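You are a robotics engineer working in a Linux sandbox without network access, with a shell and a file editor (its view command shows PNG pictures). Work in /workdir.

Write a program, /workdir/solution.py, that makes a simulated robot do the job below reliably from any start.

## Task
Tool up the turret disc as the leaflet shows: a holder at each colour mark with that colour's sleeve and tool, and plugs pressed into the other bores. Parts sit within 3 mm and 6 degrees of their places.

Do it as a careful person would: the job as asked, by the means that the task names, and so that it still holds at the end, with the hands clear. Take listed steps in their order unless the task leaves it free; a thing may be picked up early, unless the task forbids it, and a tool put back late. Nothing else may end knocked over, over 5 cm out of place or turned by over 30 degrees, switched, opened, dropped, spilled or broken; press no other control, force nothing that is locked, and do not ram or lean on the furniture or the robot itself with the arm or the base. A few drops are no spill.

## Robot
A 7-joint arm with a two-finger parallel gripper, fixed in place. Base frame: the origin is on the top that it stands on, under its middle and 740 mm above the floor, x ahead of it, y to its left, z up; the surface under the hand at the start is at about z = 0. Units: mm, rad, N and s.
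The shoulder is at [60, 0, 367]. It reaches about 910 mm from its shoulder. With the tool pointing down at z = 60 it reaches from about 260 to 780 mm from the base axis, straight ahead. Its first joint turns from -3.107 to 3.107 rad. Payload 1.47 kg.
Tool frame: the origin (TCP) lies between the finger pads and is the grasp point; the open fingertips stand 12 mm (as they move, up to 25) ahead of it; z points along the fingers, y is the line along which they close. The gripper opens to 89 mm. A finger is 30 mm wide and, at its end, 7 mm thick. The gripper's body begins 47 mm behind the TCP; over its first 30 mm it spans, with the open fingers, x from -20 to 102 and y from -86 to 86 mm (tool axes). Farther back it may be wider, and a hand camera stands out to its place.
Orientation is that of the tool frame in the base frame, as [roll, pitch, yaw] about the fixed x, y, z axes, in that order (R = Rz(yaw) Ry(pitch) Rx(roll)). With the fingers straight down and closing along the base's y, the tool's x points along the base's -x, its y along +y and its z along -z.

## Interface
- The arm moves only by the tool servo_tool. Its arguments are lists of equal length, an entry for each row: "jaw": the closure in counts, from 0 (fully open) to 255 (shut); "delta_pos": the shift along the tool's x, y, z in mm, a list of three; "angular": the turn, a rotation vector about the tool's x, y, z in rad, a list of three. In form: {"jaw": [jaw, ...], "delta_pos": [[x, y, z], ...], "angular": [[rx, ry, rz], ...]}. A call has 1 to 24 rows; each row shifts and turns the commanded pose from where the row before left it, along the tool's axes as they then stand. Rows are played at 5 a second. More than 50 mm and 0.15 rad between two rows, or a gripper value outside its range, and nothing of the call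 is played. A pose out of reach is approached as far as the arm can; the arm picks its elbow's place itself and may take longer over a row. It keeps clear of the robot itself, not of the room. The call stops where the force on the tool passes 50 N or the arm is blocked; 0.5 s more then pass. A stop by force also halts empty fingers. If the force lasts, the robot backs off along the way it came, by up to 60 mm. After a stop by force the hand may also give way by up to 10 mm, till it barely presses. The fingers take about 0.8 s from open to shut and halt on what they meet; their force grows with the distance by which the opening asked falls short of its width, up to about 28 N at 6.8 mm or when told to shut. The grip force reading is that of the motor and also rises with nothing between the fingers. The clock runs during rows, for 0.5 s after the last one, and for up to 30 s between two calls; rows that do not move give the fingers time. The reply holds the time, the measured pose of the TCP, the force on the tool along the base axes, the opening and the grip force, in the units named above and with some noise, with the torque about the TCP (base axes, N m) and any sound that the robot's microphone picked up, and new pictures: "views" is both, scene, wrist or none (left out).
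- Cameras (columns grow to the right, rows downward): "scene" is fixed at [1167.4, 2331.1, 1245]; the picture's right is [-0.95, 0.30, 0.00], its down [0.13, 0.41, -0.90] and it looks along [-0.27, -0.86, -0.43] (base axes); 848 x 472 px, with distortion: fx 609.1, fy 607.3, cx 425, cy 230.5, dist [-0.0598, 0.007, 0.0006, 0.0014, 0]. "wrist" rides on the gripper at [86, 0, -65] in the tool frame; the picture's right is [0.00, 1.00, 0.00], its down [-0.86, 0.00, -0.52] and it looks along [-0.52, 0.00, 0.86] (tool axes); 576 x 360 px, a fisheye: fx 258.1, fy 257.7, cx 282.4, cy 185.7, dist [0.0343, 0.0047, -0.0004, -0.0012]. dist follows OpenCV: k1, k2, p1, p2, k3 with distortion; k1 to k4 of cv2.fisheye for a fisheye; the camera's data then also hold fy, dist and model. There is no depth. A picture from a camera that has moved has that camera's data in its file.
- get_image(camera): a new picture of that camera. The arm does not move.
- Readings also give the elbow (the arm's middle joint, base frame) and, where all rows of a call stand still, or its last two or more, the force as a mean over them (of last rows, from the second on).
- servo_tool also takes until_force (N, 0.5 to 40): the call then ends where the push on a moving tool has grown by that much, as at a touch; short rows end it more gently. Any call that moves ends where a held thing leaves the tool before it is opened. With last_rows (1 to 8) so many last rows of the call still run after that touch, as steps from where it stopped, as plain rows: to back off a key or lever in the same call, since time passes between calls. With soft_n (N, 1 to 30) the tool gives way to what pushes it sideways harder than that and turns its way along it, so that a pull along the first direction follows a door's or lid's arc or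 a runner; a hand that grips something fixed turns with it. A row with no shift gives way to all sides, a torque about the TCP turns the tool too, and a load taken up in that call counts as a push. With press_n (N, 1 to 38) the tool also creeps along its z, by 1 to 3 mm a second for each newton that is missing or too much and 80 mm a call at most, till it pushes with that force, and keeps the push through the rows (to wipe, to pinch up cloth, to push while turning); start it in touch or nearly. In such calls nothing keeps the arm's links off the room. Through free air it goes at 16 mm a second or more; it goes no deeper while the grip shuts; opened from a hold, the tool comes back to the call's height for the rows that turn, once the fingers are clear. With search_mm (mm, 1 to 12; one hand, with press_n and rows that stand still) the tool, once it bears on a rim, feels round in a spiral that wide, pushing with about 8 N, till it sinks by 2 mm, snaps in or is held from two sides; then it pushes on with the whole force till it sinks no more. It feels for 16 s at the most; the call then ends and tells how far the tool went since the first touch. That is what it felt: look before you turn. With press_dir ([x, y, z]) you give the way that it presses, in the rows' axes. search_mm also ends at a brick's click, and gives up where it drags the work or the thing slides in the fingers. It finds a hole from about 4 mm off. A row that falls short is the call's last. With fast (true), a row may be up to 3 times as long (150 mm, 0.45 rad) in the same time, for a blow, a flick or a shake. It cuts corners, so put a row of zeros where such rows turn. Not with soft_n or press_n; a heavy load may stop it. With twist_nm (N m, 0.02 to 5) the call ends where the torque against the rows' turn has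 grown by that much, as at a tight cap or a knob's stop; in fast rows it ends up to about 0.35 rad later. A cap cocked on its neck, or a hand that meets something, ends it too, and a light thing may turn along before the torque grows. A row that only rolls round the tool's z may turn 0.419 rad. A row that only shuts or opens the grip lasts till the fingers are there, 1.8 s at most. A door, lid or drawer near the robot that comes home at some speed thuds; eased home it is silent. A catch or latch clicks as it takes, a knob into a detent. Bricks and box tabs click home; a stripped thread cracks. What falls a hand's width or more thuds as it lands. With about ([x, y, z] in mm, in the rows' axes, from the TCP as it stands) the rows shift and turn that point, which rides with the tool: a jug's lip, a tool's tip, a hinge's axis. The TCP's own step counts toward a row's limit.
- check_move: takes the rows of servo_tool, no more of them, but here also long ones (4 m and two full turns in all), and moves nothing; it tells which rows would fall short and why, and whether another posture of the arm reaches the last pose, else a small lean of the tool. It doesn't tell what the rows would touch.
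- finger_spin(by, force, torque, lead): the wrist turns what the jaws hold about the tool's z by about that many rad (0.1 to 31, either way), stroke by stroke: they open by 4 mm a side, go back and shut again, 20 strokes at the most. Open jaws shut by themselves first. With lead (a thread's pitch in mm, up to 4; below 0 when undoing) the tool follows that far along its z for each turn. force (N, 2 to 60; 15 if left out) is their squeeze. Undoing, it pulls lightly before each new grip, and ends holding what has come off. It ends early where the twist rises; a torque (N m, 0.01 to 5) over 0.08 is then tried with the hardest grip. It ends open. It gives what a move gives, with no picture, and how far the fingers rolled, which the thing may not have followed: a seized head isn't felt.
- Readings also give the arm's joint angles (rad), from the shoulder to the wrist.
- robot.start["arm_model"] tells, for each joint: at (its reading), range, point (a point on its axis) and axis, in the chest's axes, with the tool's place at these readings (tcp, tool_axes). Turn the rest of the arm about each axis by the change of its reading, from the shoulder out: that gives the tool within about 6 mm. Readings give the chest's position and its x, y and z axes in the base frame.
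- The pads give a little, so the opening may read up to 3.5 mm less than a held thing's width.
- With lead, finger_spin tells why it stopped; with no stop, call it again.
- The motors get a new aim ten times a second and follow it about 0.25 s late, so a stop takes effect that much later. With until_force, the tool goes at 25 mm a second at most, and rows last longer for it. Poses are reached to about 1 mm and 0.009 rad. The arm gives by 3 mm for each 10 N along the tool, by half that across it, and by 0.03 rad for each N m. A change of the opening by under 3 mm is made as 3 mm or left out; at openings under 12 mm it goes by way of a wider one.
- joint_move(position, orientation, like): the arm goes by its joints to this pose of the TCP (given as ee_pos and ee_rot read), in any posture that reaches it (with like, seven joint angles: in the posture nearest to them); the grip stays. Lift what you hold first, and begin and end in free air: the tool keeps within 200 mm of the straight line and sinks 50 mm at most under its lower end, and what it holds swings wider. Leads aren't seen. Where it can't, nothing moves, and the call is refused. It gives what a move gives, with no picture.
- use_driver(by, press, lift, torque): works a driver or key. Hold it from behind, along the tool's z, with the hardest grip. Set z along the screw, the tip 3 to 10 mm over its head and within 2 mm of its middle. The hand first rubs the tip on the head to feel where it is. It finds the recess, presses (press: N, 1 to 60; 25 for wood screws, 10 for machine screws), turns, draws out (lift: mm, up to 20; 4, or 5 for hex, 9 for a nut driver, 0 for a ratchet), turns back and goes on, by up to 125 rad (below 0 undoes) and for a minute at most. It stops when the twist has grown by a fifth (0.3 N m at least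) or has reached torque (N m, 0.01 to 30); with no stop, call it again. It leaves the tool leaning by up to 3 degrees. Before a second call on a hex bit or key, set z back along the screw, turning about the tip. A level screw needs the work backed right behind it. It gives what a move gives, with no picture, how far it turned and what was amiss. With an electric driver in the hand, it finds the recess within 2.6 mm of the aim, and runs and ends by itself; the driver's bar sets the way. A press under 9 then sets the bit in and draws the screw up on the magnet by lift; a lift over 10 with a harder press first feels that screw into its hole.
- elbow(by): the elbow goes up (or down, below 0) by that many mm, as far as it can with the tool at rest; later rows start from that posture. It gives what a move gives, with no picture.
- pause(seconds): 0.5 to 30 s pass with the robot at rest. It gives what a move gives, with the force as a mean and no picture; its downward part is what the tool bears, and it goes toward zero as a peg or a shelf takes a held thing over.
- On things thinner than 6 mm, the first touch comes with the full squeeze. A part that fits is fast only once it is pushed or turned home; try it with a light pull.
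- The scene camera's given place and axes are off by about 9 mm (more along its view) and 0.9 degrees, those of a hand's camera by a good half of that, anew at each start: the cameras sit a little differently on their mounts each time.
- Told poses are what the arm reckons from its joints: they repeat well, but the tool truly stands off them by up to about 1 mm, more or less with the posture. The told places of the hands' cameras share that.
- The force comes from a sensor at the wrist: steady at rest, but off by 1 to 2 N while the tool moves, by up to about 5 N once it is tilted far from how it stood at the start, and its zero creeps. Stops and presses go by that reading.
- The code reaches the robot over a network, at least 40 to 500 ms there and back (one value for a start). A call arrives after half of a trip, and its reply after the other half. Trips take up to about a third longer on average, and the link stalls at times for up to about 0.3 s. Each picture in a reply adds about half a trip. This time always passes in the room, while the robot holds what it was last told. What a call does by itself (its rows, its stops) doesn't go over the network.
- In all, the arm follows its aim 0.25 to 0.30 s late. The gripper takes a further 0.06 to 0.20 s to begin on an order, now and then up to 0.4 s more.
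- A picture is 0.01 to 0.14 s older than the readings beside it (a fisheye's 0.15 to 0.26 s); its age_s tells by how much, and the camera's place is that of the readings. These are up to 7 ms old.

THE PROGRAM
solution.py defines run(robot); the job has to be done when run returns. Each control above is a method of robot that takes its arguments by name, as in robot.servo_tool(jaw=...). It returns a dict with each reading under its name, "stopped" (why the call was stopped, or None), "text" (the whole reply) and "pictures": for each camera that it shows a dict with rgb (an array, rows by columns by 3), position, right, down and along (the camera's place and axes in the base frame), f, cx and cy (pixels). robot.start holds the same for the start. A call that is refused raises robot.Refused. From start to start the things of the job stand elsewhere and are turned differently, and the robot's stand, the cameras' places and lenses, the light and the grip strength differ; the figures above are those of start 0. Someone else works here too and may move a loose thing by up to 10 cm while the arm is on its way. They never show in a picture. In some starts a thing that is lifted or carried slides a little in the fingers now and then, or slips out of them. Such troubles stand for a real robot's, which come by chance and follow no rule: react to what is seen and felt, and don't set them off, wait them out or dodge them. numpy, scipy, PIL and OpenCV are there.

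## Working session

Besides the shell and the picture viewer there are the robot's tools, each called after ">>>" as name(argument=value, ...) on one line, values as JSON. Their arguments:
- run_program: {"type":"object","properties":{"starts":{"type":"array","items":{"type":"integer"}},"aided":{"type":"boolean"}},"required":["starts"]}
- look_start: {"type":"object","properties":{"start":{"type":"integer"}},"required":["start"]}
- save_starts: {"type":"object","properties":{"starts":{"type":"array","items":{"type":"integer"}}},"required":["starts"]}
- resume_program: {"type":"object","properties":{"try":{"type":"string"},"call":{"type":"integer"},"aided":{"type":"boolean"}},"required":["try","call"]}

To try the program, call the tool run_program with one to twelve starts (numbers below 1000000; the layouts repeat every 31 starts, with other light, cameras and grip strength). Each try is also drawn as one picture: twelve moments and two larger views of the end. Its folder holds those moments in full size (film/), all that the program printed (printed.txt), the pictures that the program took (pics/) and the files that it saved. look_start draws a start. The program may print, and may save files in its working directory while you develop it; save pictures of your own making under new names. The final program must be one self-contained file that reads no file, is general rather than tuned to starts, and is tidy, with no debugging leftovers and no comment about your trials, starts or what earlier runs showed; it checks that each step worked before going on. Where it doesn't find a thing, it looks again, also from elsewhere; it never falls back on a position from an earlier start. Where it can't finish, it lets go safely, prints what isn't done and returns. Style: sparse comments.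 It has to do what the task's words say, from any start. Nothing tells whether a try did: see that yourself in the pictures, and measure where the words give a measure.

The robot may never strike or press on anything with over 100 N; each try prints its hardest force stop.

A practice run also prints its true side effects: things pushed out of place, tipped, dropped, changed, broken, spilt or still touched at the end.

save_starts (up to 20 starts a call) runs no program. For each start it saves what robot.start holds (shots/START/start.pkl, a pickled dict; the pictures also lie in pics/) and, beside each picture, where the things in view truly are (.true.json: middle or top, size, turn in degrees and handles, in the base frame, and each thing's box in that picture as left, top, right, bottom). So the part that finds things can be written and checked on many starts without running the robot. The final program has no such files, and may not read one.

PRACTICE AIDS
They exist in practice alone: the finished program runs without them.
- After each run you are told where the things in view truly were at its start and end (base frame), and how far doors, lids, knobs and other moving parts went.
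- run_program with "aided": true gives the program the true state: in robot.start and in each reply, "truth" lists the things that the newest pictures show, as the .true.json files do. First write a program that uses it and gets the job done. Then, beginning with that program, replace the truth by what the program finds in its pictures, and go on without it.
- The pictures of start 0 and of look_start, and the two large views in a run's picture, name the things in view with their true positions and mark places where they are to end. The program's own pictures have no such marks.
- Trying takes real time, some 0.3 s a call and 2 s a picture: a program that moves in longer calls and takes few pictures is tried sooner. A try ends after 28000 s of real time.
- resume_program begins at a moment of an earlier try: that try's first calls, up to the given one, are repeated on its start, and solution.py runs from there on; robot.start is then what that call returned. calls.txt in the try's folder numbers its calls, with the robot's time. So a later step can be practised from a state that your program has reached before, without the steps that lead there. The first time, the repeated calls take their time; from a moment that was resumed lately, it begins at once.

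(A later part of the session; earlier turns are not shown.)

```bash
cd /workdir; sed -n 226,275p runs/018_start114/log.txt | cut -c1-200 | grep -v "^        [a-z ]* f\[.*a\[0. 0. 1.\]"; sed -n 280,304p runs/018_start109/log.txt | cut -c1-200;  sed -n 194,240p runs/018_start77/log.txt | cut -c1-200 | grep -v "^        [a-z ]* f\[.*a\[0. 0. 1.\]"
```

```text
 388  742.9 PUSH red sleeve f[350.1 115.4   9.5] a[0.567 0.817 0.104] s0.95 [43.5 11.6  0. ] [322.  114.3  38.8] yaw -75 tz [-0.1  0.2 -1. ] w 0 lift 0 c 2.5 q [-0.4  0.4  0.7  2.8  0.5 -0.   1.1] out
 388  742.9   peek
 391  760.7   refit v93 red sleeve [ 0.1 -0.1  0. ] ang 0.1 1.02
 401  780.9 SURVEY
 433  834.7 review 10
 433  834.7 loose 10s True 13 
        red sleeve f[379.1 121.9   9.5] a[0.112 0.988 0.104] s0.98
 433  834.7 fit done 141s
 433  834.7 == STEP red sleeve 0
 433  834.7 pick red sleeve f[379.1 121.9   9.5] a[0.112 0.988 0.104] s0.98 
        held red sleeve f[37.   0.   6.6] a[-0.94   0.     0.342] s0.00 short 2.1 cost 10.3 
        pick yaw -96 tz [ 0.   0.4 -0.9] w 35 lift 6 c 2.5 q [-0.7  0.7  0.9  2.7  0.7 -0.2  1. ] out [0. 0. 1.] away [0. 0. 1.] 
        put  yaw -37 tz [-0.3  0.2 -0.9] w 42 lift 6 c 0.1 q [-0.6  0.7 -0.   2.  -0.   0.8 -0. ] out [0. 0. 1.] away [0. 0. 1.]
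 440  861.8   refit v107 red sleeve [0.3 0.6 0. ] ang 1.4 0.89
 443  866.5   refit v108 red sleeve [-0.1  2.1 -0. ] ang 0.0 0.73
 446  872.2 set down red sleeve f[ 435.1 -281.2   14. ] a[-0.8  0.6  0. ] s0.00
 451  879.3   held v109 dfoot [0.2 1.1 0.4] dhead [-0.2  1.  -0.9] ang -2.4 0.73 w 25.6 0s
 453  884.8     stop: stopped in row 7: the force on the tool changed by as much as was asked; the commanded pose now lies on the ro [] [ 410.8 -262.    31.3] F [-0.1  0.4 -0.6] w 25.6
 455  889.3 SURVEY
 487  942.2 review 10
 487  942.2 loose 8s True 13 
        red sleeve f[ 438.2 -282.7    9.5] a[-0.802  0.589  0.104] s0.98
 487  942.2 fit done 176s
 487  942.2 == STEP red sleeve 0
 487  942.2 pick red sleeve f[ 438.2 -282.7    9.5] a[-0.802  0.589  0.104] s0.98 
        held red sleeve f[23.3  0.  44.7] a[-0.707  0.    -0.707] s0.00 short 9.1 cost 4.9 
        pick yaw -36 tz [ 0.5 -0.4 -0.8] w 35 lift 6 c 0.5 q [-0.7  0.8  0.   2.6 -0.  -1.  -0. ] out [0. 0. 1.] away [0. 0. 1.] 
        put  yaw 40 tz [-0.5 -0.5 -0.7] w 35 lift 27 c 0.6 q [ 0.7  0.7 -0.   1.7  0.   1.5  0. ] out [0. 0. 1.] away [0. 0. 1.]
 492  960.4   refit v123 red sleeve [-0.6 -0.1  0. ] ang 0.2 0.97
 495  965.1   refit v124 red sleeve [ 0.1 -0.  -0. ] ang 0.4 0.87
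 506  985.3   held v125 dfoot [ 0.6 -0.6  0.9] dhead [ 0.7 -0.6  0.8] ang -0.2 0.90 w 26.0 0s
 506  985.3   drift v125 [-0.2 -0.1 -0.2]
 508  989.3   held v126 dfoot [ 0.2  0.2 -0. ] dhead [0.1 0.2 0.1] ang 0.2 0.87 w 26.0 0s
 508  989.3   drift v126 [ 0.2 -0.1  0.2]
 511  993.9   inserted foot [0.1 0.1 7.8] F [ 0.2 -0.2 -0.9]
 514  999.3   drift v127 [-0.1  0.  -0.3]
 514  999.3   seen proud -0.1 v127 0.85
 514  999.3 fit done 90s
 514  999.3 == STEP core drill 6
 514  999.3 pick core drill f[ 311.4 -117.9    6. ] a[0. 0. 1.] s0.80 
        held core drill f[  0.    0.  104.1] a[ 0.  0. -1.] s0.00 short 0.0 cost 0.5 
        pick yaw -55 tz [ 0.  0. -1.] w 34 lift 26 c 0.4 q [-0.4 -0.1 -0.   2.9 -0.   0.3  0.5] out [0. 0. 1.] away [0. 0. 1.] 
 447  816.0 fit done 66s
 447  816.0 == STEP spot drill 0
 447  816.0 pick spot drill f[  46.9 -313.4    6. ] a[0. 0. 1.] s0.74 
        held spot drill f[ 0.  0. 83.] a[ 0.  0. -1.] s0.00 short 0.0 cost 0.5 
        pick yaw -90 tz [ 0.  0. -1.] w 24 lift 26 c 0.4 q [-1.6  0.1  0.   2.8  0.   0.2 -0. ] out [0. 0. 1.] away [0. 0. 1.] 
        put  yaw -60 tz [ 0.  0. -1.] w 24 lift 48 c 0.1 q [-1.1  0.1  0.   2.5  0.   0.5 -0. ] out [0. 0. 1.] away [0. 0. 1.]
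 451  821.2   refit v108 spot drill [ 0.3 -0.   0. ] ang 0.0 0.75
 454  826.2   refit v109 spot drill [0.2 0.1 0. ] ang 0.0 0.78
 460  836.9   held v110 dfoot [-0.3  0.7 12.6] dhead [ 0.   0.6 12.6] ang -0.3 0.90 w 10.1 0s
 462  839.8   held v111 dfoot [ 0.1 -0.4 -0.2] dhead [ 0.  -0.3 -0.2] ang 0.0 0.88 w 10.1 0s
 462  839.8   drift v111 [ 0.2  0.1 -0. ]
 464  843.7   held v112 dfoot [0.3 0.  0.4] dhead [0.1 0.  0.4] ang 0.2 0.85 w 10.1 0s
 464  843.7   drift v112 [ 0.1 -0.1 -0.1]
 468  850.5   inserted foot [ 0.7 -0.4 -1.1] F [-1.7  0.8  4.4]
 471  856.1   drift v113 [ 0.3 -0.   0.1]
 471  856.1   seen proud None v113 None
 471  856.1   !! fit the spot drill is not in its place
 471  856.1 SURVEY
 507  911.1 review 14
 507  911.1 loose 1s True 15 
        spot drill f[ 250.  -343.    71.9] a[ 0.002 -0.003  1.   ] s0.58
 507  911.1 == STEP spot drill 0
 507  911.1 fit done 0s
 518  933.0 review 15
 521  938.9 END 1639s
 301  594.5 SURVEY
 338  663.4 review 10
 338  663.4 loose 10s True 15 
        red sleeve f[ 120.8 -322.4    9.5] a[-0.992 -0.065  0.104] s0.90
 338  663.4 fit done 143s
 338  663.4 == STEP red sleeve 0
 338  663.4 pick red sleeve f[ 120.8 -322.4    9.5] a[-0.992 -0.065  0.104] s0.90 
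        held red sleeve f[23.   0.  21.4] a[-1.  0. -0.] s0.00 short 21.0 cost 12.6 
        pick yaw 4 tz [-0.1 -0.  -1. ] w 35 lift 6 c 2.4 q [-1.   0.4 -0.3  2.7  0.2  0.1 -1.5] out [0.4 0.  0.9] away [ 0.3 -0.2  0.9] 
        put  yaw -0 tz [ 0. -0. -1.] w 42 lift 6 c 0.1 q [ 0.   0.5  0.   2.3 -0.   0.3  0. ] out [0. 0. 1.] away [0. 0. 1.]
 343  685.2   refit v83 red sleeve [-0.5 -0.1 -0. ] ang 1.0 0.94
 349  696.1 set down red sleeve f[528.9  -0.   14. ] a[-1.  0.  0.] s0.00
 354  705.4   held v85 dfoot [-0.   0.2  0. ] dhead [-0.   0.2  0.2] ang 0.3 0.85 w 25.9 0s
 356  710.8     stop: stopped in row 7: the force on the tool changed by as much as was asked; the commanded pose now lies on the ro [] [506.1   0.2  34.3] F [ 0.5 -0.2  0.5] w 25.9
 358  715.7 SURVEY
 397  784.2 review 10
 397  784.2 loose 9s True 15 
        red sleeve f[531.5   1.3   9.5] a[-0.994 -0.02   0.104] s0.98
 397  784.2 fit done 189s
 397  784.2 == STEP red sleeve 0
 397  784.2 pick red sleeve f[531.5   1.3   9.5] a[-0.994 -0.02   0.104] s0.98 
        held red sleeve f[10.5  0.  50. ] a[-0.5    0.    -0.866] s0.00 short 9.5 cost 5.8 
        pick yaw 1 tz [ 0.8  0.  -0.6] w 42 lift 6 c 1.7 q [-0.   1.1  0.   2.6 -0.  -1.5 -0. ] out [0. 0. 1.] away [0. 0. 1.] 
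        put  yaw -60 tz [-0.2  0.4 -0.9] w 42 lift 26 c 0.4 q [-1.1  0.5  0.   1.9 -0.   1.2 -0. ] out [0. 0. 1.] away [0. 0. 1.]
 403  804.6   refit v101 red sleeve [-0.1 -0.9 -0. ] ang 0.0 0.94
 406  809.5   refit v102 red sleeve [-0.1 -0.1  0. ] ang 0.1 0.83
 415  825.6   held v103 dfoot [0.3 0.6 0.5] dhead [0.3 0.5 0.5] ang -0.1 0.88 w 25.6 0s
 415  825.6   drift v103 [-0.4  0.1 -0.1]
 417  829.8   held v104 dfoot [-0.2  0.3 -0.1] dhead [-0.1  0.3 -0.2] ang -0.3 0.93 w 25.6 0s
 417  829.8   drift v104 [-0.  -0.1 -0. ]
 421  835.5   inserted foot [-0.   0.7  8.7] F [ 0.2 -0.2 -0.7]
 424  841.3   drift v105 [-0.2  0.2  0.4]
 424  841.3   seen proud -0.5 v105 0.94
 424  841.3 fit done 93s
 424  841.3 == STEP core drill 6
 424  841.3 pick core drill f[-118.5 -313.5    6. ] a[0. 0. 1.] s0.70 
        held core drill f[  0.    0.  104.1] a[ 0.  0. -1.] s0.00 short 0.0 cost 0.5 
        pick yaw -145 tz [ 0.  0. -1.] w 34 lift 26 c 0.4 q [-2.1  0.1  0.   2.6 -0.   0.4  0.4] out [0. 0. 1.] away [0. 0. 1.] 
        put  yaw -45 tz [ 0.  0. -1.] w 34 lift 38 c 0.1 q [-0.8 -0.   0.   2.6 -0.   0.6 -0. ] out [0. 0. 1.] away [0. 0. 1.]
```

```bash
cd /workdir && wc -l src/* && cat dev/build.sh && cat dev/hook.py
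```

```text
  364 src/a_model.py
  258 src/b_plan.py
   75 src/c_arm.py
  262 src/d_see.py
  335 src/e_find.py
  530 src/f_job.py
 1824 total
#!/bin/sh
cd /workdir; cat src/a_model.py src/b_plan.py src/c_arm.py src/d_see.py src/e_find.py src/f_job.py > solution.py
[ "$1" = final ] || cat dev/hook.py >> solution.py
python3 -m py_compile solution.py && wc -l solution.py


# DEV HOOKS
import pickle, time, traceback, functools
_log = open('log.txt', 'w'); _J = []; _views = []; _n = [0]; _t0 = time.time()
np.set_printoptions(suppress=True, linewidth=250, precision=1)
def _say(*a):
    t = _J[0].arm.reply['time'] if _J else 0
    print('%4d %6.1f' % (_n[0], t), *a, file=_log, flush=True)
def _p(p):
    return 'None' if p is None else '%s f%s a%s s%.2f' % (p.kind.name, p.foot, np.array2string(p.axis, precision=3), p.score)
def _wrap(owner, name, after=None, before=None):
    f = getattr(owner, name) if not isinstance(owner, dict) else owner[name]
    def g(*a, **k):
        if before: before(*a, **k)
        t = time.time()
        try: r = f(*a, **k)
        except Trouble as e:
            _say('  !!', name, e); raise
        if after: after(r, time.time() - t, *a, **k)
        return r
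    if isinstance(owner, dict): owner[name] = g
    else: setattr(owner, name, g)
_note = Arm.note
def _noted(self, reply):
    _note(self, reply)
    if _J: _n[0] += 1
    heard = [l for l in reply.get('text', '').split('\n') if l.startswith('heard') and 'snap' not in l or 'short' in l]
    if self.stopped or heard: _say('    stop:', (self.stopped or '')[:110], heard, self.position, 'F', self.force, 'w', self.width)
Arm.note = _noted
_wrap(Job, '__init__', lambda r, dt, s, *a: _J.append(s))
def _looked(v, dt, s):
    _views.append(dict(n=_n[0], pic=v.lens, position=v.position, rotation=v.rotation, width=v.width, truth=s.arm.reply.get('truth'),
                       held=s.held and (s.held.kind.name, s.held.foot, s.held.axis), seated=[(k.name, b) for k, b in s.seated],
                       loose=[(p.kind.name, p.foot, p.axis) for p in s.loose]))
    v.number = len(_views) - 1
_wrap(Job, 'look', _looked)
_wrap(Job, 'explore', lambda r, dt, s: _say('explored %.0fs' % dt, s.disc.pose, s.camera.mount[:3], np.degrees(s.camera.mount[3:])))
_wrap(Job, 'find_loose', lambda r, dt, s, v: _say('loose %.0fs' % dt, r, len(v), *['\n        ' + _p(p) for p in s.loose]))
_wrap(Job, 'fit', lambda r, dt, s, step, **k: _say('fit done %.0fs' % dt), lambda s, step, **k: _say('== STEP', step[0].name, step[1]))
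def _r(r): return 'yaw %.0f tz %s w %.0f lift %.0f c %.1f q %s out %s away %s' % (np.degrees(np.arctan2(r.rotation[1, 0], r.rotation[0, 0])), r.rotation[:, 2], r.width, r.lift, r.cost, r.joints, r.out, r.away)
_wrap(Job, 'pick', before=lambda s, m, w: _say('pick', _p(m.part), '\n        held', _p(m.held), 'short %.1f cost %.1f' % (shortfall(m.held), m.cost), '\n        pick', _r(m.pick), '\n        put ', _r(m.put)))
_wrap(Job, 'plan_move', lambda r, dt, *a: dt > 5 and _say('  plan %.0fs' % dt, r and r.cost))
_wrap(globals(), 'refit', lambda r, dt, p, vs, so: len(vs) == 1 and _say('  refit v%d' % vs[0].number, p.kind.name, r.head - p.head, 'ang %.1f' % np.degrees(angle_between(r.axis, p.axis)), '%.2f' % r.score))
_wrap(globals(), 'held_in_view', lambda r, dt, v, h: _say('  held v%d' % v.number, 'dfoot', r.foot - h.foot, 'dhead', r.head - h.head, 'ang %.1f' % np.degrees(np.cross(h.axis, r.axis)[1]), '%.2f' % r.score, 'w', v.width, '%.0fs' % dt))
_wrap(globals(), 'drift_in_view', lambda r, dt, v, *a: _say('  drift v%d' % v.number, r))
_wrap(Job, 'insert', lambda r, dt, s, step, v: _say('  inserted foot', s.held.moved(s.arm.position, s.arm.rotation).foot - s.seat(step).foot, 'F', s.arm.force))
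_wrap(Job, 'press_home', lambda r, dt, *a: _say('  pressed, proud %.1f' % r))
_wrap(Job, 'look_for_lodged', lambda r, dt, s, seat: _say('  seen proud', r and round(r.foot[2] - seat.foot[2], 1), 'v%d' % (len(_views) - 1), r and round(r.score, 2)))
_wrap(Job, 'push', before=lambda s, p, sh, r: _say('PUSH', _p(p), sh, r.position, _r(r)))
_wrap(Arm, 'jump', lambda r, dt, s, q: r or _say('    refused', q))
_wrap(Job, 'peek_at', before=lambda *a: _say('  peek'))
_wrap(Job, 'review', lambda r, dt, s, v: _say('review', len(s.seated)))
_wrap(Job, 'survey', before=lambda s: _say('SURVEY'))
_wrap(Job, 'set_down', before=lambda s, m: _say('set down', _p(m.target)))
_wrap(Arm, 'press', lambda r, dt, s, *a, **k: _say('    press', a, k, s.position, 'F', s.force))
_wrap(Arm, 'expect_at', before=lambda s, p, t: np.linalg.norm(p - s.position) > t and _say('    miss', p - s.position, 'q', np.array2string(s.joints, precision=2), s.reply['text'].replace('\n', ' | ')[-500:]))
_wrap(Arm, 'swing', lambda r, dt, s, g: np.abs(s.joints - g).max() > 0.25 and _say('    swing off', r, s.joints, g))
_run = run
def run(robot):
    try: _run(robot)
    except BaseException:
        _say(traceback.format_exc()); raise
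    finally:
        s = _J[0]; _say('END %.0fs' % (time.time() - _t0))
        pickle.dump(dict(views=_views, mount=s.camera.mount, gain=s.camera.gain, disc=s.disc and (s.disc.pose, s.disc.marks), bench=s.bench, rack=s.tool_rack,
                         fixtures=[(f.centre, f.axes, f.half, f.round, f.margin) for f in s.fixtures], start={k: v for k, v in robot.start.items() if k != 'pictures'}), open('views.pkl', 'wb'))
```

```bash
cd /workdir && cat src/a_model.py src/b_plan.py
```

```text
"""Tools up the turret disc in the leaflet's order: plugs, holders, sleeves, tools."""
from dataclasses import dataclass, field
from functools import lru_cache
from itertools import product

import cv2
import numpy as np
from scipy.ndimage import gaussian_filter1d
from scipy.optimize import least_squares
from scipy.sparse.csgraph import dijkstra
from scipy.spatial.transform import Rotation

UP = np.array([0.0, 0.0, 1.0])
BACK_OFF = 52.0


class Trouble(Exception):
    pass


class NoWay(Trouble):
    """The arm can't get somewhere, but nothing has been disturbed."""


# ---------------------------------------------------------------- geometry

def unit(v):
    v = np.asarray(v, float)
    return v / np.maximum(np.linalg.norm(v, axis=-1, keepdims=True), 1e-9)


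def heading(angle):
    angle = np.asarray(angle, float)
    return np.stack([np.cos(angle), np.sin(angle), np.zeros_like(angle)], -1)


def wrap(angle):
    return (angle + np.pi) % (2 * np.pi) - np.pi


def turn(vector):
    return Rotation.from_rotvec(vector).as_matrix()


def turn_of(matrix):
    return Rotation.from_matrix(matrix).as_rotvec()


def angle_between(a, b):
    return np.arccos(np.clip(np.dot(a, b), -1, 1))


def frame_about(axis):
    x = unit(np.cross(UP, axis)) if abs(axis[2]) < 0.9 else unit(np.cross([0, 1, 0], axis))
    return np.column_stack([x, np.cross(axis, x), axis])


def hand_down(yaw, lean=0.0):
    x = heading(yaw)
    return np.column_stack([x, np.cross(-UP, x), -UP]) @ turn([0, lean, 0])


class Solid:
    """A box, or a cylinder about its third axis."""

    def __init__(self, centre, axes, half, round_=False, margin=0.0):
        self.centre, self.axes = np.asarray(centre, float), np.asarray(axes, float)
        self.half, self.round, self.margin = np.asarray(half, float), round_, margin
        self.extent = np.abs(self.axes) @ self.half + margin

    def distance(self, points):
        q = (points - self.centre) @ self.axes
        if self.round:
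            d = np.stack([np.hypot(q[..., 0], q[..., 1]) - self.half[0], np.abs(q[..., 2]) - self.half[2]])
        else:
            d = np.moveaxis(np.abs(q) - self.half, -1, 0)
        return np.sqrt((np.maximum(d, 0) ** 2).sum(0)) + np.minimum(d.max(0), 0) - self.margin

    def hides(self, points, eye, inset=1.5):
        o, half = (eye - self.centre) @ self.axes, self.half - inset
        d = (points - eye) @ self.axes + 1e-9
        t0, t1 = (-half - o) / d, (half - o) / d
        near, far = np.minimum(t0, t1).max(-1), np.maximum(t0, t1).min(-1)
        if self.round:
            a, b = (d[..., :2] ** 2).sum(-1), d[..., :2] @ o[:2]
            root = np.sqrt(np.maximum(b * b - a * (o[:2] @ o[:2] - half[0] ** 2), 0))
            near, far = np.maximum(near, (-b - root) / a), np.minimum(far, (-b + root) / a)
        return np.maximum(near, 0) < np.minimum(far, 1)


def block(x, y, yaw, half_x, half_y, z0, z1, margin=0.0):
    return Solid([x, y, (z0 + z1) / 2], turn(yaw * UP), [half_x, half_y, (z1 - z0) / 2], margin=margin)


def rod(foot, axis, s0, s1, radius, margin=0.0):
    centre = np.asarray(foot, float) + axis * (s0 + s1) / 2
    return Solid(centre, frame_about(axis), [radius, radius, (s1 - s0) / 2], True, margin)


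def clearance(points, solids, cap=30.0, radius=0.0):
    """Least distance, up to cap, from each set of points (n, m, 3) to the solids."""
    flat = points.reshape(-1, 3)
    columns = np.ascontiguousarray(flat.T)
    low, high = columns.min(1), columns.max(1)
    radius = np.broadcast_to(radius, points.shape[:2]).ravel()
    reach = cap + radius.max()
    best = np.full(len(flat), cap)
    for solid in solids:
        lo, hi = solid.centre - solid.extent - reach, solid.centre + solid.extent + reach
        if (hi < low).any() or (lo > high).any():
            continue
        near = np.flatnonzero((columns[2] < hi[2]) & (columns[0] > lo[0]) & (columns[0] < hi[0])
                              & (columns[1] > lo[1]) & (columns[1] < hi[1]))
        best[near] = np.minimum(best[near], solid.distance(flat[near]) - radius[near])
    return best.reshape(points.shape[:2]).min(1)


# ---------------------------------------------------------------- parts and fixtures

@dataclass(frozen=True)
class Kind:
    name: str
    group: str
    colour: str
    sections: tuple     # (from, to, radius) along the axis, starting at the foot
    painted: tuple      # the stretch that bears the colour
    grip: tuple         # the stretch that the pads may hold
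    bore: float
    mouth_z: float
    seat_z: float

    @property
    def length(self):
        return self.sections[-1][1]

    @property
    def radius(self):
        return self.sections[-1][2]

    @property
    def middle(self):
        return sum(self.painted) / 2


def sleeve_kind(colour, bore):
    return Kind(colour + ' sleeve', 'sleeve', colour, ((0, 28, 10), (28, 38, 14)), (28, 38), (28, 38), bore, 102, 74)


def tool_kind(name, colour, length, radius, mouth_z):
    band = mouth_z - 68 + 2 * (colour == 'white')
    return Kind(name, 'tool', colour, ((0, length, radius),), (band, band + 16), (46, length - 5), 0, mouth_z, 72)


PLUG = Kind('blanking plug', 'plug', 'yellow', ((0, 12, 10), (12, 24, 14)), (0, 24), (12, 24), 0, 66, 54)
HOLDER = Kind('tool holder', 'holder', 'black', ((0, 36, 10), (36, 72, 22)), (36, 72), (38, 70), 11, 66, 30)
SLEEVES = (sleeve_kind('blue', 8.7), sleeve_kind('green', 6.7), sleeve_kind('red', 5.7))
TOOLS = (tool_kind('core drill', 'white', 110, 10, 102), tool_kind('twist drill', 'blue', 125, 8, 112),
         tool_kind('reamer', 'green', 120, 6, 112), tool_kind('spot drill', 'red', 89, 5, 112))

DISC_TOP, DISC_FLAT, BORE_CIRCLE, MARK_CIRCLE = 66.0, 103.5, 74.0, 42.7
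RACK_TOP, RACK_FLOOR = 26.0, 6.0
HOLDER_RACK, TOOL_RACK = (80.0, 75.0), (110.0, 70.0)
TOOL_HOLES = {'core drill': (82.5, 35), 'twist drill': (27.5, 35), 'reamer': (-27.5, 35), 'spot drill': (-82.5, 35)}
LEAFLET_HALF, LEAFLET_HEIGHT, LEAFLET_SLOPE = 211.5, 305.0, np.radians(60.3)


@dataclass(eq=False)
class Part:
    kind: Kind
    foot: np.ndarray
    axis: np.ndarray = field(default_factory=UP.copy)
    score: float = 0.0

    def at(self, s):
        return self.foot + s * self.axis

    @property
    def head(self):
        return self.at(self.kind.middle)

    @property
    def upright(self):
        return self.axis[2] > 0.96

    def moved(self, shift, rotation):
        return Part(self.kind, rotation @ self.foot + shift, rotation @ self.axis, self.score)

    def solids(self, margin=0.0):
        return [rod(self.foot, self.axis, *section, margin) for section in self.kind.sections]

    def points(self):
        ring = heading(np.arange(12) * np.pi / 6) @ frame_about(self.axis).T
        return np.concatenate([self.at(s) + r * ring for s0, s1, r in self.kind.sections
                               for s in np.linspace(s0, s1, int((s1 - s0) / 9) + 2)])


def solids_of(parts, *without):
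    return [solid for part in parts if part not in without for solid in part.solids(0.5)]


def in_tool(part, position, rotation):
    return part.moved(-position @ rotation, rotation.T)


def disc_solids(x, y, yaw):
    side = DISC_FLAT * np.tan(np.pi / 8)
    body = [block(x, y, yaw + k * np.pi / 4, DISC_FLAT, side, 0, DISC_TOP) for k in range(4)]
    bolts = [rod([x, y, 0] + turn(yaw * UP) @ [a, b, 0], UP, 0, 16, 7) for a in (-27.5, 27.5) for b in (-115, 115)]
    return body + [block(x, y, yaw, 40, 125.5, 0, 10)] + bolts


def rack_solids(x, y, yaw, half):
    tabs = block(x, y, yaw, half[0] + 20, 11, 0, 4)
    bolts = [rod([x, y, 0] + side * (half[0] + 10) * heading(yaw), UP, 0, 8, 5) for side in (-1, 1)]
    return [block(x, y, yaw, *half, 0, RACK_TOP), tabs] + bolts


def leaflet_axes(yaw):
    """Across the face, up its slope, and out of it; yaw points from the lower edge to the back."""
    slope = heading(yaw) * np.cos(LEAFLET_SLOPE) + UP * np.sin(LEAFLET_SLOPE)
    across = heading(yaw - np.pi / 2)
    return np.column_stack([across, slope, np.cross(across, slope)])


def leaflet_solids(x, y, yaw):
    axes, edge = leaflet_axes(yaw), np.array([x, y, 0])
    face = Solid(edge + axes @ [0, LEAFLET_HEIGHT / 2, -3], axes, [LEAFLET_HALF, LEAFLET_HEIGHT / 2, 3], margin=4)
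    props = [block(*(edge + heading(yaw) * (front + 195) / 2)[:2], yaw, (195 - front) / 2, 160, 0, top, 4)
             for front, top in ((5, 3), (60, 100), (115, 195))]
    return [face] + props


BENCH = block(0, 0, 0, 3000, 3000, -100, 0)
STAND = [block(0, 43, 0, 135.5, 171, 75, 100, 3), rod([0, 0, 0], UP, 0, 80, 122), rod([-105, 165, 0], UP, 100, 900, 35)]
COLUMN = [rod([60, 0, 0], UP, 100, 420, 61, 3), block(0, 0, 0, 45, 25, 100, 150)]


# ---------------------------------------------------------------- hand and arm

def tip_reach(width):
    return np.sqrt(55 ** 2 - (width / 2 - 9) ** 2) - 29.9


FINGER_PIECES = 12


def hand_pieces(width):
    """The hand as pieces of two four-cornered ends each, in the tool frame."""
    def slab(x0, x1, y0, y1, z):
        return [(x0, y0, z), (x1, y0, z), (x1, y1, z), (x0, y1, z)]

    def link(a, b, half_x, half):
        side = unit([a[1] - b[1], b[0] - a[0]]) * half
        return [[(x, *(np.array(end) + s * side)) for x, s in ((-half_x, -1), (half_x, -1), (half_x, 1), (-half_x, 1))]
                for end in (a, b)]

    d, t = width / 2, tip_reach(width)
    swing = 0.701 - np.arcsin((d - 9) / 55)
    elbow = (35 + 47 * np.cos(swing) - 18 * np.sin(swing), -91 + 47 * np.sin(swing) + 18 * np.cos(swing))
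    finger = [[slab(-15, 15, d, d + 7, t), slab(-15, 15, d, d + 7, t - 42)],
              [slab(-11, 11, d + 7, d + 15, t - 10), slab(-11, 11, d + 7, d + 15, t - 42)],
              [slab(-14, 14, d + 4, d + 19, t - 41), slab(-14, 14, d + 4, d + 19, t - 54)],
              link((d + 11, t - 48), (20, -76), 14, 6), link((d + 13, t - 46), elbow, 6, 7), link(elbow, (35, -91), 6, 7)]
    camera = ((91, -100), (109, -87.5), (96, -67), (77, -80))
    bracket = ((34, -129), (88, -96), (82, -86), (30, -119))
    body = [[slab(-24, 24, -40, 40, -47), slab(-37, 37, -25, 25, -148)],
            [slab(-20, 20, -54, 54, -47), slab(-27, 27, -49, 49, -148)],
            [slab(-57, -28, -16, 16, -84), slab(-57, -28, -16, 16, -122)],
            [[(x, y, z) for x, z in camera] for y in (-12.5, 12.5)],
            [[(x, y, z) for x, z in bracket] for y in (-5, 5)]]
    finger = np.array(finger, float)
    return np.concatenate([finger, finger * [1, -1, 1], np.array(body, float)])


def surface_points(piece, spacing):
    near, far = piece
    faces = [near, far] + [[near[k], near[k - 1], far[k - 1], far[k]] for k in range(4)]
    points = []
    for a, b, c, d in faces:
        u = np.linspace(0, 1, int(np.linalg.norm(b - a) / spacing) + 2)[:, None, None]
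        v = np.linspace(0, 1, int(np.linalg.norm(d - a) / spacing) + 2)[None, :, None]
        points.append(((a * (1 - u) + b * u) * (1 - v) + (d * (1 - u) + c * u) * v).reshape(-1, 3))
    return np.unique(np.concatenate(points).round(2), axis=0)


@lru_cache(None)
def hand_points(width, spacing):
    return np.concatenate([surface_points(piece, spacing) for piece in hand_pieces(width)])


def placed(points, positions, rotations):
    return points @ np.swapaxes(rotations, -1, -2) + positions[..., None, :]


class Kinematics:
    def __init__(self, start):
        model, chest = start['arm_model'], np.array(start['chest position'])
        self.zero = np.array(model['at'])
        self.low, self.high = np.array(model['range']).T
        self.points, self.axes = np.array(model['point']) + chest, unit(model['axis'])
        self.tcp = np.array(model['tcp']) + chest
        self.tool = Rotation.from_matrix(np.array(model['tool_axes']).T).as_matrix()
        self.cross = np.cross(np.eye(3), self.axes[:, None])
        self.slack = np.array([0.3, 0.3, 0.4, 0.2, 0.4, 0.4, 0.6])

    def forward(self, q):
        R, shift, points, axes = np.tile(np.eye(3), (len(q), 1, 1)), 0.0, [], []
        for k, K in enumerate(self.cross):
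            points.append(R @ self.points[k] + shift)
            axes.append(R @ self.axes[k])
            a = (q[:, k] - self.zero[k])[:, None, None]
            R = R @ (np.eye(3) + np.sin(a) * K + (1 - np.cos(a)) * (K @ K))
            shift = points[-1] - R @ self.points[k]
        return R @ self.tcp + shift, R @ self.tool, np.stack(points, 1), np.stack(axes, 1)

    def inverse(self, position, rotation, q, steps=40, relax=0.1):
        """Joint angles near q for the poses; relax draws them off the limits and the elbow upward."""
        q = np.array(q, float)
        for step in range(steps):
            tcp, R, points, axes = self.forward(q)
            error = np.hstack([(position - tcp) / 300, turn_of(rotation @ np.swapaxes(R, 1, 2))])
            Jt = np.concatenate([np.cross(axes, tcp[:, None] - points) / 300, axes], 2)
            J = np.swapaxes(Jt, 1, 2)
            Jt = Jt * np.clip(np.minimum(q - self.low, self.high - q) / 0.3 - 0.13, 0.003, 1)[..., None]
            drift = np.maximum(self.low + self.slack - q, 0) - np.maximum(q - self.high + self.slack, 0)
            drift = (3 * drift - q * [0, 0, 1, 0, 0, 0, 0]) * (relax if step < steps - 8 else 0)
            rest = error[..., None] - J @ drift[..., None]
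            move = (Jt @ np.linalg.solve(J @ Jt + 2e-5 * np.eye(6), rest))[..., 0] + drift
            move *= np.minimum(1, 0.4 / (np.abs(move).max(1, keepdims=True) + 1e-9))
            q = np.clip(q + move, self.low + 0.04, self.high - 0.04)
        return q, np.linalg.norm(error, axis=1) < 0.002

    def seeds(self, position, rotation):
        """First guesses, (n, k, 7): the plain posture, elbow to either side, wrist turned over."""
        bearing = np.arctan2(position[:, 1], position[:, 0] - self.points[0, 0])
        shapes = np.array([[0, 0, 0, 2.2, 0, 1.0, 0], [0.9, -0.6, -0.9, 2.5, -0.6, 1.0, 0], [-0.9, -0.6, 0.9, 2.5, 0.6, 1.0, 0],
                           [0.3, -0.3, -0.3, 2.7, 2.6, -0.5, 0], [-0.3, -0.3, 0.3, 2.7, -2.6, -0.5, 0]])
        q = np.tile(shapes, (len(position), 1, 1))
        q[..., 0] = np.clip(q[..., 0] + bearing[:, None], self.low[0], self.high[0])
        R = self.forward(q.reshape(-1, 7))[1].reshape(len(q), -1, 3, 3)
        relative = np.swapaxes(R, 2, 3) @ rotation[:, None]
        q[..., 6] = np.arctan2(relative[..., 1, 0] - relative[..., 0, 1], relative[..., 0, 0] + relative[..., 1, 1])
        return q

    def strain(self, q):
        near_limit = np.maximum(1 - np.minimum(q - self.low, self.high - q) / self.slack, 0)
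        slump = np.maximum(q[:, 1] + 0.4 * q[:, 3] - 2.1, 0)
        return 0.6 * np.abs(q[:, 2]) + 0.7 * np.abs(q[:, 4]) + 0.1 * q[:, 6] ** 2 + 2 * near_limit.sum(1) + 10 * slump

    def balls(self, q):
        """Balls that cover the arm from the elbow to the hand, and their radii."""
        tcp, R, points, axes = self.forward(q)
        elbow, wrist, side = points[:, 3], points[:, 5], axes[:, 5]
        bend = wrist - 250 * axes[:, 4]
        centres = [elbow + 45 * axes[:, 3], elbow - 45 * axes[:, 3], bend, (2 * bend + wrist) / 3, (bend + 2 * wrist) / 3,
                   wrist, wrist + 20 * side, wrist - 50 * side, points[:, 6], tcp - 215 * R[..., 2], tcp - 175 * R[..., 2]]
        return np.stack(centres, 1), np.array([68, 68, 60, 55, 55, 50, 48, 48, 48, 45, 48.0])

    def own_room(self, q):
        """The gap between the wrist and the arm's own shoulder and column."""
        points, axes = self.forward(q)[2:]
        wrist = [points[:, 5] + s * axes[:, 5] - t * axes[:, 4] for s, t in ((-52, 0), (-23, 0), (6, 0), (-14, 40))]
        trunk = [points[:, 1] + s * axes[:, 1] - t * UP for s, t in ((0, 0), (35, 0), (70, 0), (100, 0), (0, 110), (0, 150))]
        return np.linalg.norm(np.array(wrist)[:, None] - np.array(trunk), axis=3).min((0, 1)) - 126


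# ---------------------------------------------------------------- planning

@dataclass
class Grasp:
    held: Part          # in the tool frame
    cost: float


@dataclass
class Reach:
    """A pose of the hand at a part, with its posture, its opening and its straight ways out."""
    position: np.ndarray
    rotation: np.ndarray
    joints: np.ndarray
    width: float
    lift: float
    out: np.ndarray
    away: np.ndarray
    cost: float


def pad_overlap(held):
    kind = held.kind
    s = np.arange(kind.grip[0] + 0.25, kind.grip[1], 0.5)
    x, _, z = held.at(s[:, None]).T
    tip = tip_reach(2 * kind.radius)
    return 0.5 * np.count_nonzero((np.abs(x) < 14) & (z < tip - 1) & (z > tip - 38))


def shortfall(held):
    """How far short of its seat a held part is when the fingers come down on the mouth."""
    kind = held.kind
    corners = np.array([[x, 0, tip_reach(2 * kind.radius)] for x in (-15, 15)])
    return max(0.0, kind.mouth_z - kind.seat_z + 1.0 - ((corners - held.foot) @ held.axis).min())


@lru_cache(None)
def grasps_for(kind):
    tip, (g0, g1) = tip_reach(2 * kind.radius), kind.grip
    wanted = min(g1 - g0 - 3, 22)
    if kind.group == 'tool':
        spots = [(s, depth) for s in (g1 - 14, max(g0 + 12, 0.55 * kind.length)) for depth in (3.5, 12)]
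    else:
        spots = [((g0 + g1) / 2, depth) for depth in ((7, 14) if kind.group == 'holder' else (3.5, 7))]
    leans = np.radians([0, 4, 8, 12, 17, 23, 30, 37, 45, 53, 62, 75, 90, 110, 135])
    grasps = []
    for lean in np.concatenate([leans, -leans[1:]]):
        axis = np.array([np.sin(lean), 0, -np.cos(lean)])
        for s, depth in spots:
            for x in (0, 6, -6, 10, -10):
                held = Part(kind, np.array([x, 0, tip - depth]) - s * axis, axis)
                overlap, points = pad_overlap(held), held.points()
                if overlap >= 0.55 * wanted and points[np.abs(points[:, 0]) < 32, 2].min(initial=0) > -42:
                    cost = 3.5 * abs(lean) + (x / 7) ** 2 + 4 * max(0, 1 - overlap / wanted) + 0.12 * shortfall(held)
                    seen_end_on = 0.45 < lean < 1.2
                    grasps.append(Grasp(held, cost + seen_end_on))
    return sorted(grasps, key=lambda g: g.cost)


def hand_poses(held, part, rolls):
    """The poses of the hand that put a held part where part is, rolled about its axis."""
    x = unit(np.cross([0, 1, 0], held.axis))
    inner = np.column_stack([x, np.cross(held.axis, x), held.axis])
    R = frame_about(part.axis) @ turn(np.outer(rolls, UP)) @ inner.T
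    return part.foot - R @ held.foot, R


def nearest_pose(held, part, rotation):
    """The pose of the hand, turned least from rotation, that puts a held part where part is."""
    axis = rotation @ held.axis
    R = turn(unit(np.cross(axis, part.axis)) * angle_between(axis, part.axis)) @ rotation
    return part.head - R @ held.head, R


def crowding(room):
    return 12 * np.maximum(0, 1 - room / 9) ** 2 + 0.03 * np.maximum(0, 25 - room)


class Planner:
    def __init__(self, kinematics):
        self.kin, self.shunned = kinematics, np.zeros((0, 7))

    def shun(self, *postures):
        self.shunned = np.vstack([self.shunned, *postures])

    def arm_room(self, q, solids):
        centres, radii = self.kin.balls(q)
        own = np.minimum(clearance(centres[:, 8:], COLUMN, radius=radii[8:] - 10), self.kin.own_room(q))
        return np.minimum(clearance(centres, solids + STAND + [BENCH], radius=radii), own)

    def hand_room(self, positions, rotations, width, solids, held=None, spacing=6):
        points = hand_points(int(round(width)), spacing)
        if held is not None:
            points = np.concatenate([points, held.points()])
        return clearance(placed(points, positions, rotations), solids + STAND + COLUMN)

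    def postures(self, positions, rotations, solids):
        """The easiest clear posture for each pose and its cost, which is infinite where there is none."""
        seeds = self.kin.seeds(positions, rotations)
        n, k = seeds.shape[:2]
        q, ok = self.kin.inverse(positions.repeat(k, 0), rotations.repeat(k, 0), seeds.reshape(-1, 7))
        room = self.arm_room(q, solids)
        failures = (np.abs(q[:, None] - self.shunned).max(2) < 0.4).sum(1)
        cost = np.where(ok & (room > 3), self.kin.strain(q) + 0.5 * crowding(room) + 3 * failures, np.inf).reshape(n, k)
        return q.reshape(n, k, 7)[np.arange(n), cost.argmin(1)], cost.min(1)

    def clearest(self, position, rotation, ways, width, solids, held=None, left=None):
        """The clearest of some straight ways, which are in order of preference, and the room along it."""
        steps = np.array([5, 11, 20, 30, 41, BACK_OFF])[:, None]
        R = np.tile(rotation, (len(steps), 1, 1))
        best = (-np.inf, UP, 0)
        for way in ways:
            room = self.hand_room(position + steps * way, R, width, solids, held).min()
            if left is not None:
                gaps = self.hand_room(position + steps * way, R, width, left.solids())
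                room = min(room, 3 * gaps.min(), gaps[-1])
            if room - 2 * (1 - way[2]) > best[0]:
                best = (room - 2 * (1 - way[2]), way, room)
            if room > 9:
                break
        return best[1:]

    def ways_out(self, position, rotation, width, solids, held, lift):
        """The way of the empty hand, the way on with the lifted part, and the least room."""
        side, shut = unit(np.cross(rotation[:, 1], UP)), 2 * held.kind.radius
        back = np.arctan2(-rotation[:, 2] @ side, -rotation[2, 2])
        slants = dict.fromkeys(np.round([0, 0.5 * back, back, 1.6 * back, 0.2, -0.2, 0.45, -0.45], 1))
        ways = [np.cos(a) * UP + np.sin(a) * side for a in slants]
        out, empty = self.clearest(position, rotation, ways, width, solids, left=held.moved(position, rotation))
        rise = np.linspace(0, lift, 5)[:, None] * UP
        rising = self.hand_room(position + rise, np.tile(rotation, (5, 1, 1)), shut, solids).min()
        if min(empty, rising) <= 1:
            return out, UP, 0
        ways = [UP] + [np.cos(a) * UP + np.sin(a) * heading(k * np.pi / 6) for a in (0.4, 1.0) for k in range(12)]
        away, loaded = self.clearest(position + lift * UP, rotation, ways, shut, solids, held)
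        return out, away, min(empty, rising, loaded + 2)

    def reach(self, held, part, solids, lift, budget=np.inf, support=()):
        """The best way to have the hand at a part, or None. It may come very near the supporting solids."""
        rolls = np.radians(np.arange(0, 360, 5)) if abs(part.axis[2]) > 0.96 else np.radians([-90, 90])
        positions, R = hand_poses(held, part, rolls)
        keep = R[:, 2, 2] < 0.15
        widths = 2 * part.kind.radius + np.array([7, 14])
        for spacing in (16, 5):
            positions, R = positions[keep], R[keep]
            if not len(R):
                return None
            low = clearance(placed(hand_points(int(widths[0]), 16), positions, R), [BENCH, *support])
            room = self.hand_room(positions, R, widths[0], solids, spacing=spacing)
            room = np.minimum(room, np.where(low > 0.7, 3 * low + 6, 0))
            keep = (room > 1) & (crowding(room) < budget)
        positions, R, room = positions[keep], R[keep], room[keep]
        if not len(R):
            return None
        joints, strain = self.postures(positions, R, solids)
        best = None
        for k in np.argsort(strain + crowding(room))[:8]:
            if strain[k] + crowding(room[k]) >= budget:
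                break
            width = widths[int(room[k] > 11)]
            out, away, free = self.ways_out(positions[k], R[k], width, solids, held, lift)
            cost = strain[k] + crowding(min(free, room[k]))
            if free > 1 and cost < budget:
                ends = positions[k] + [lift * UP, lift * UP + BACK_OFF * away, BACK_OFF * out]
                q, ok = self.kin.inverse(ends, R[k], np.tile(joints[k], (3, 1)), 20, 0)
                cost += 0.5 * crowding(self.arm_room(q, solids).min())
                if ok.all() and cost < budget:
                    best, budget = Reach(positions[k], R[k], joints[k], width, lift, out, away, cost), cost
        return best

    def stroke(self, part, spot, shove, solids):
        """The best pose from which the shut fingertips can push a spot of a part by shove, or None."""
        way, points, hand = unit(shove), part.points(), hand_points(0, 8)
        rear = ((spot - points) @ way)[np.abs((points - spot) @ np.cross(UP, way)) < 24].max()
        path = np.concatenate([np.linspace(0, 1, 8)[:, None] * shove, [z * UP + end for z in (25, BACK_OFF) for end in (0, shove)]])
        poses = []
        for quarter, skew, lean, height in product(range(4), (0, -0.3, 0.3), (0, -0.25, 0.25, -0.5, 0.5), (3, 7, 11.5)):
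            R = hand_down(np.arctan2(way[1], way[0]) + quarter * np.pi / 2 + skew, lean)
            tips = (hand - tip_reach(0) * UP) @ R.T
            rise = (height - tips[:, 2].min()) * UP
            front = ((tips + rise)[tips[:, 2] + rise[2] < points[:, 2].max() + 3] @ way).max(initial=0)
            position = spot + rise - tip_reach(0) * R[:, 2] - (rear + front + 6) * way
            if height < 0.85 * part.kind.radius:
                room = self.hand_room(position + path, np.tile(R, (len(path), 1, 1)), 0, solids, spacing=8).min()
                if room > 2.5:
                    poses.append((position, R, crowding(room) + 3 * abs(skew) + 3 * abs(lean) + 0.1 * height - quarter % 2))
        if not poses:
            return None
        positions, R, cost = (np.array(column) for column in zip(*poses))
        joints, strain = self.postures(positions, R, solids)
        for step in path[[7, -2, -1]]:
            q, ok = self.kin.inverse(positions + step, R, joints, 20, 0)
            cost += np.where(ok, 0.5 * crowding(self.arm_room(q, solids)), np.inf)
        k = np.argmin(cost + strain)
        return Reach(positions[k], R[k], joints[k], 0, 0, UP, UP, cost[k] + strain[k]) if cost[k] + strain[k] < 20 else None

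    def room_at(self, q, width, held, solids):
        positions, R = self.kin.forward(q)[:2]
        return np.minimum(self.hand_room(positions, R, width, solids + [BENCH], held, 16), self.arm_room(q, solids) + 12)

    def stopovers(self, q):
        position, R = (a[0] for a in self.kin.forward(q[None])[:2])
        base = self.kin.points[0] * [1, 1, 0]
        outward, radius = unit((position - base) * [1, 1, 0]), np.hypot(*(position - base)[:2])
        inward = np.clip(radius, 330, 520) - radius
        spots = np.array([position + rise * UP + share * inward * outward
                          for rise in (45, 110, 200, 300) for share in (0, 0.4, 1)])
        lifted, ok = self.kin.inverse(spots, R, np.tile(q, (len(spots), 1)), 25, 0)
        plain = [[np.arctan2(outward[1], outward[0]), shoulder, 0, 2.0, 0, 1.14 - shoulder, roll]
                 for shoulder in (-0.15, -0.5) for roll in (0, q[6])]
        return [*lifted[ok], *np.clip(plain, self.kin.low + 0.05, self.kin.high - 0.05)]

    def route(self, start, goal, width, held, solids):
        """Postures that lead from start to goal on straight joint paths. Near its ends a route may have less room."""
        def is_clear(a, b):
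            q = np.linspace(a, b, int(np.abs(b - a).max() / 0.025) + 2)
            places = self.kin.forward(q)[0]
            gaps = places[:, None] - end_places
            needed = np.minimum((end_room - 1.5 + 0.08 * np.linalg.norm(gaps, axis=2)).min(1), margin)
            floor = np.minimum((end_places[:, 2] - 15 + np.hypot(gaps[..., 0], gaps[..., 1])).min(1), cruise)
            return (margin < 20 or (places[:, 2] > floor).all()) and (self.room_at(q, width, held, solids) >= needed).all()

        nodes, cruise = np.array([start, goal]), 125 + (0 if held is None else max(held.foot[2], 0))
        end_places, end_room = self.kin.forward(nodes)[0], self.room_at(nodes, width, held, solids)
        scatter = np.random.default_rng(0).normal(0, 0.3, (3, 60, 7))
        for attempt, margin in enumerate((20, 20, 12, 8, 5)):
            if attempt == 1:
                nodes = np.array([start, goal] + self.stopovers(start) + self.stopovers(goal))
            elif attempt:
                more = np.clip(np.resize(nodes, (60, 7)) + scatter[attempt - 2], self.kin.low + 0.05, self.kin.high - 0.05)
                nodes = np.concatenate([nodes, more[self.room_at(more, width, held, solids) > margin]])
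            path = shortest_path(nodes, is_clear)
            if path:
                return nodes[path[1:]]
        raise NoWay('there is no clear way for the arm')


def shortest_path(nodes, is_clear):
    """From the first posture to the second, testing only the links that would be used."""
    cost = np.abs((nodes[:, None] - nodes) * [1.5, 2, 1, 1.5, 0.7, 0.7, 0.4]).sum(2) + 0.3
    passed = set()
    for _ in range(600):
        before = dijkstra(cost, indices=0, return_predecessors=True)[1]
        if before[1] < 0:
            break
        path = [1]
        while path[0]:
            path.insert(0, before[path[0]])
        for i, j in zip(path, path[1:]):
            if (i, j) not in passed and not is_clear(nodes[i], nodes[j]):
                cost[i, j] = cost[j, i] = np.inf
                break
            passed.add((i, j))
        else:
            return path
    return None
```

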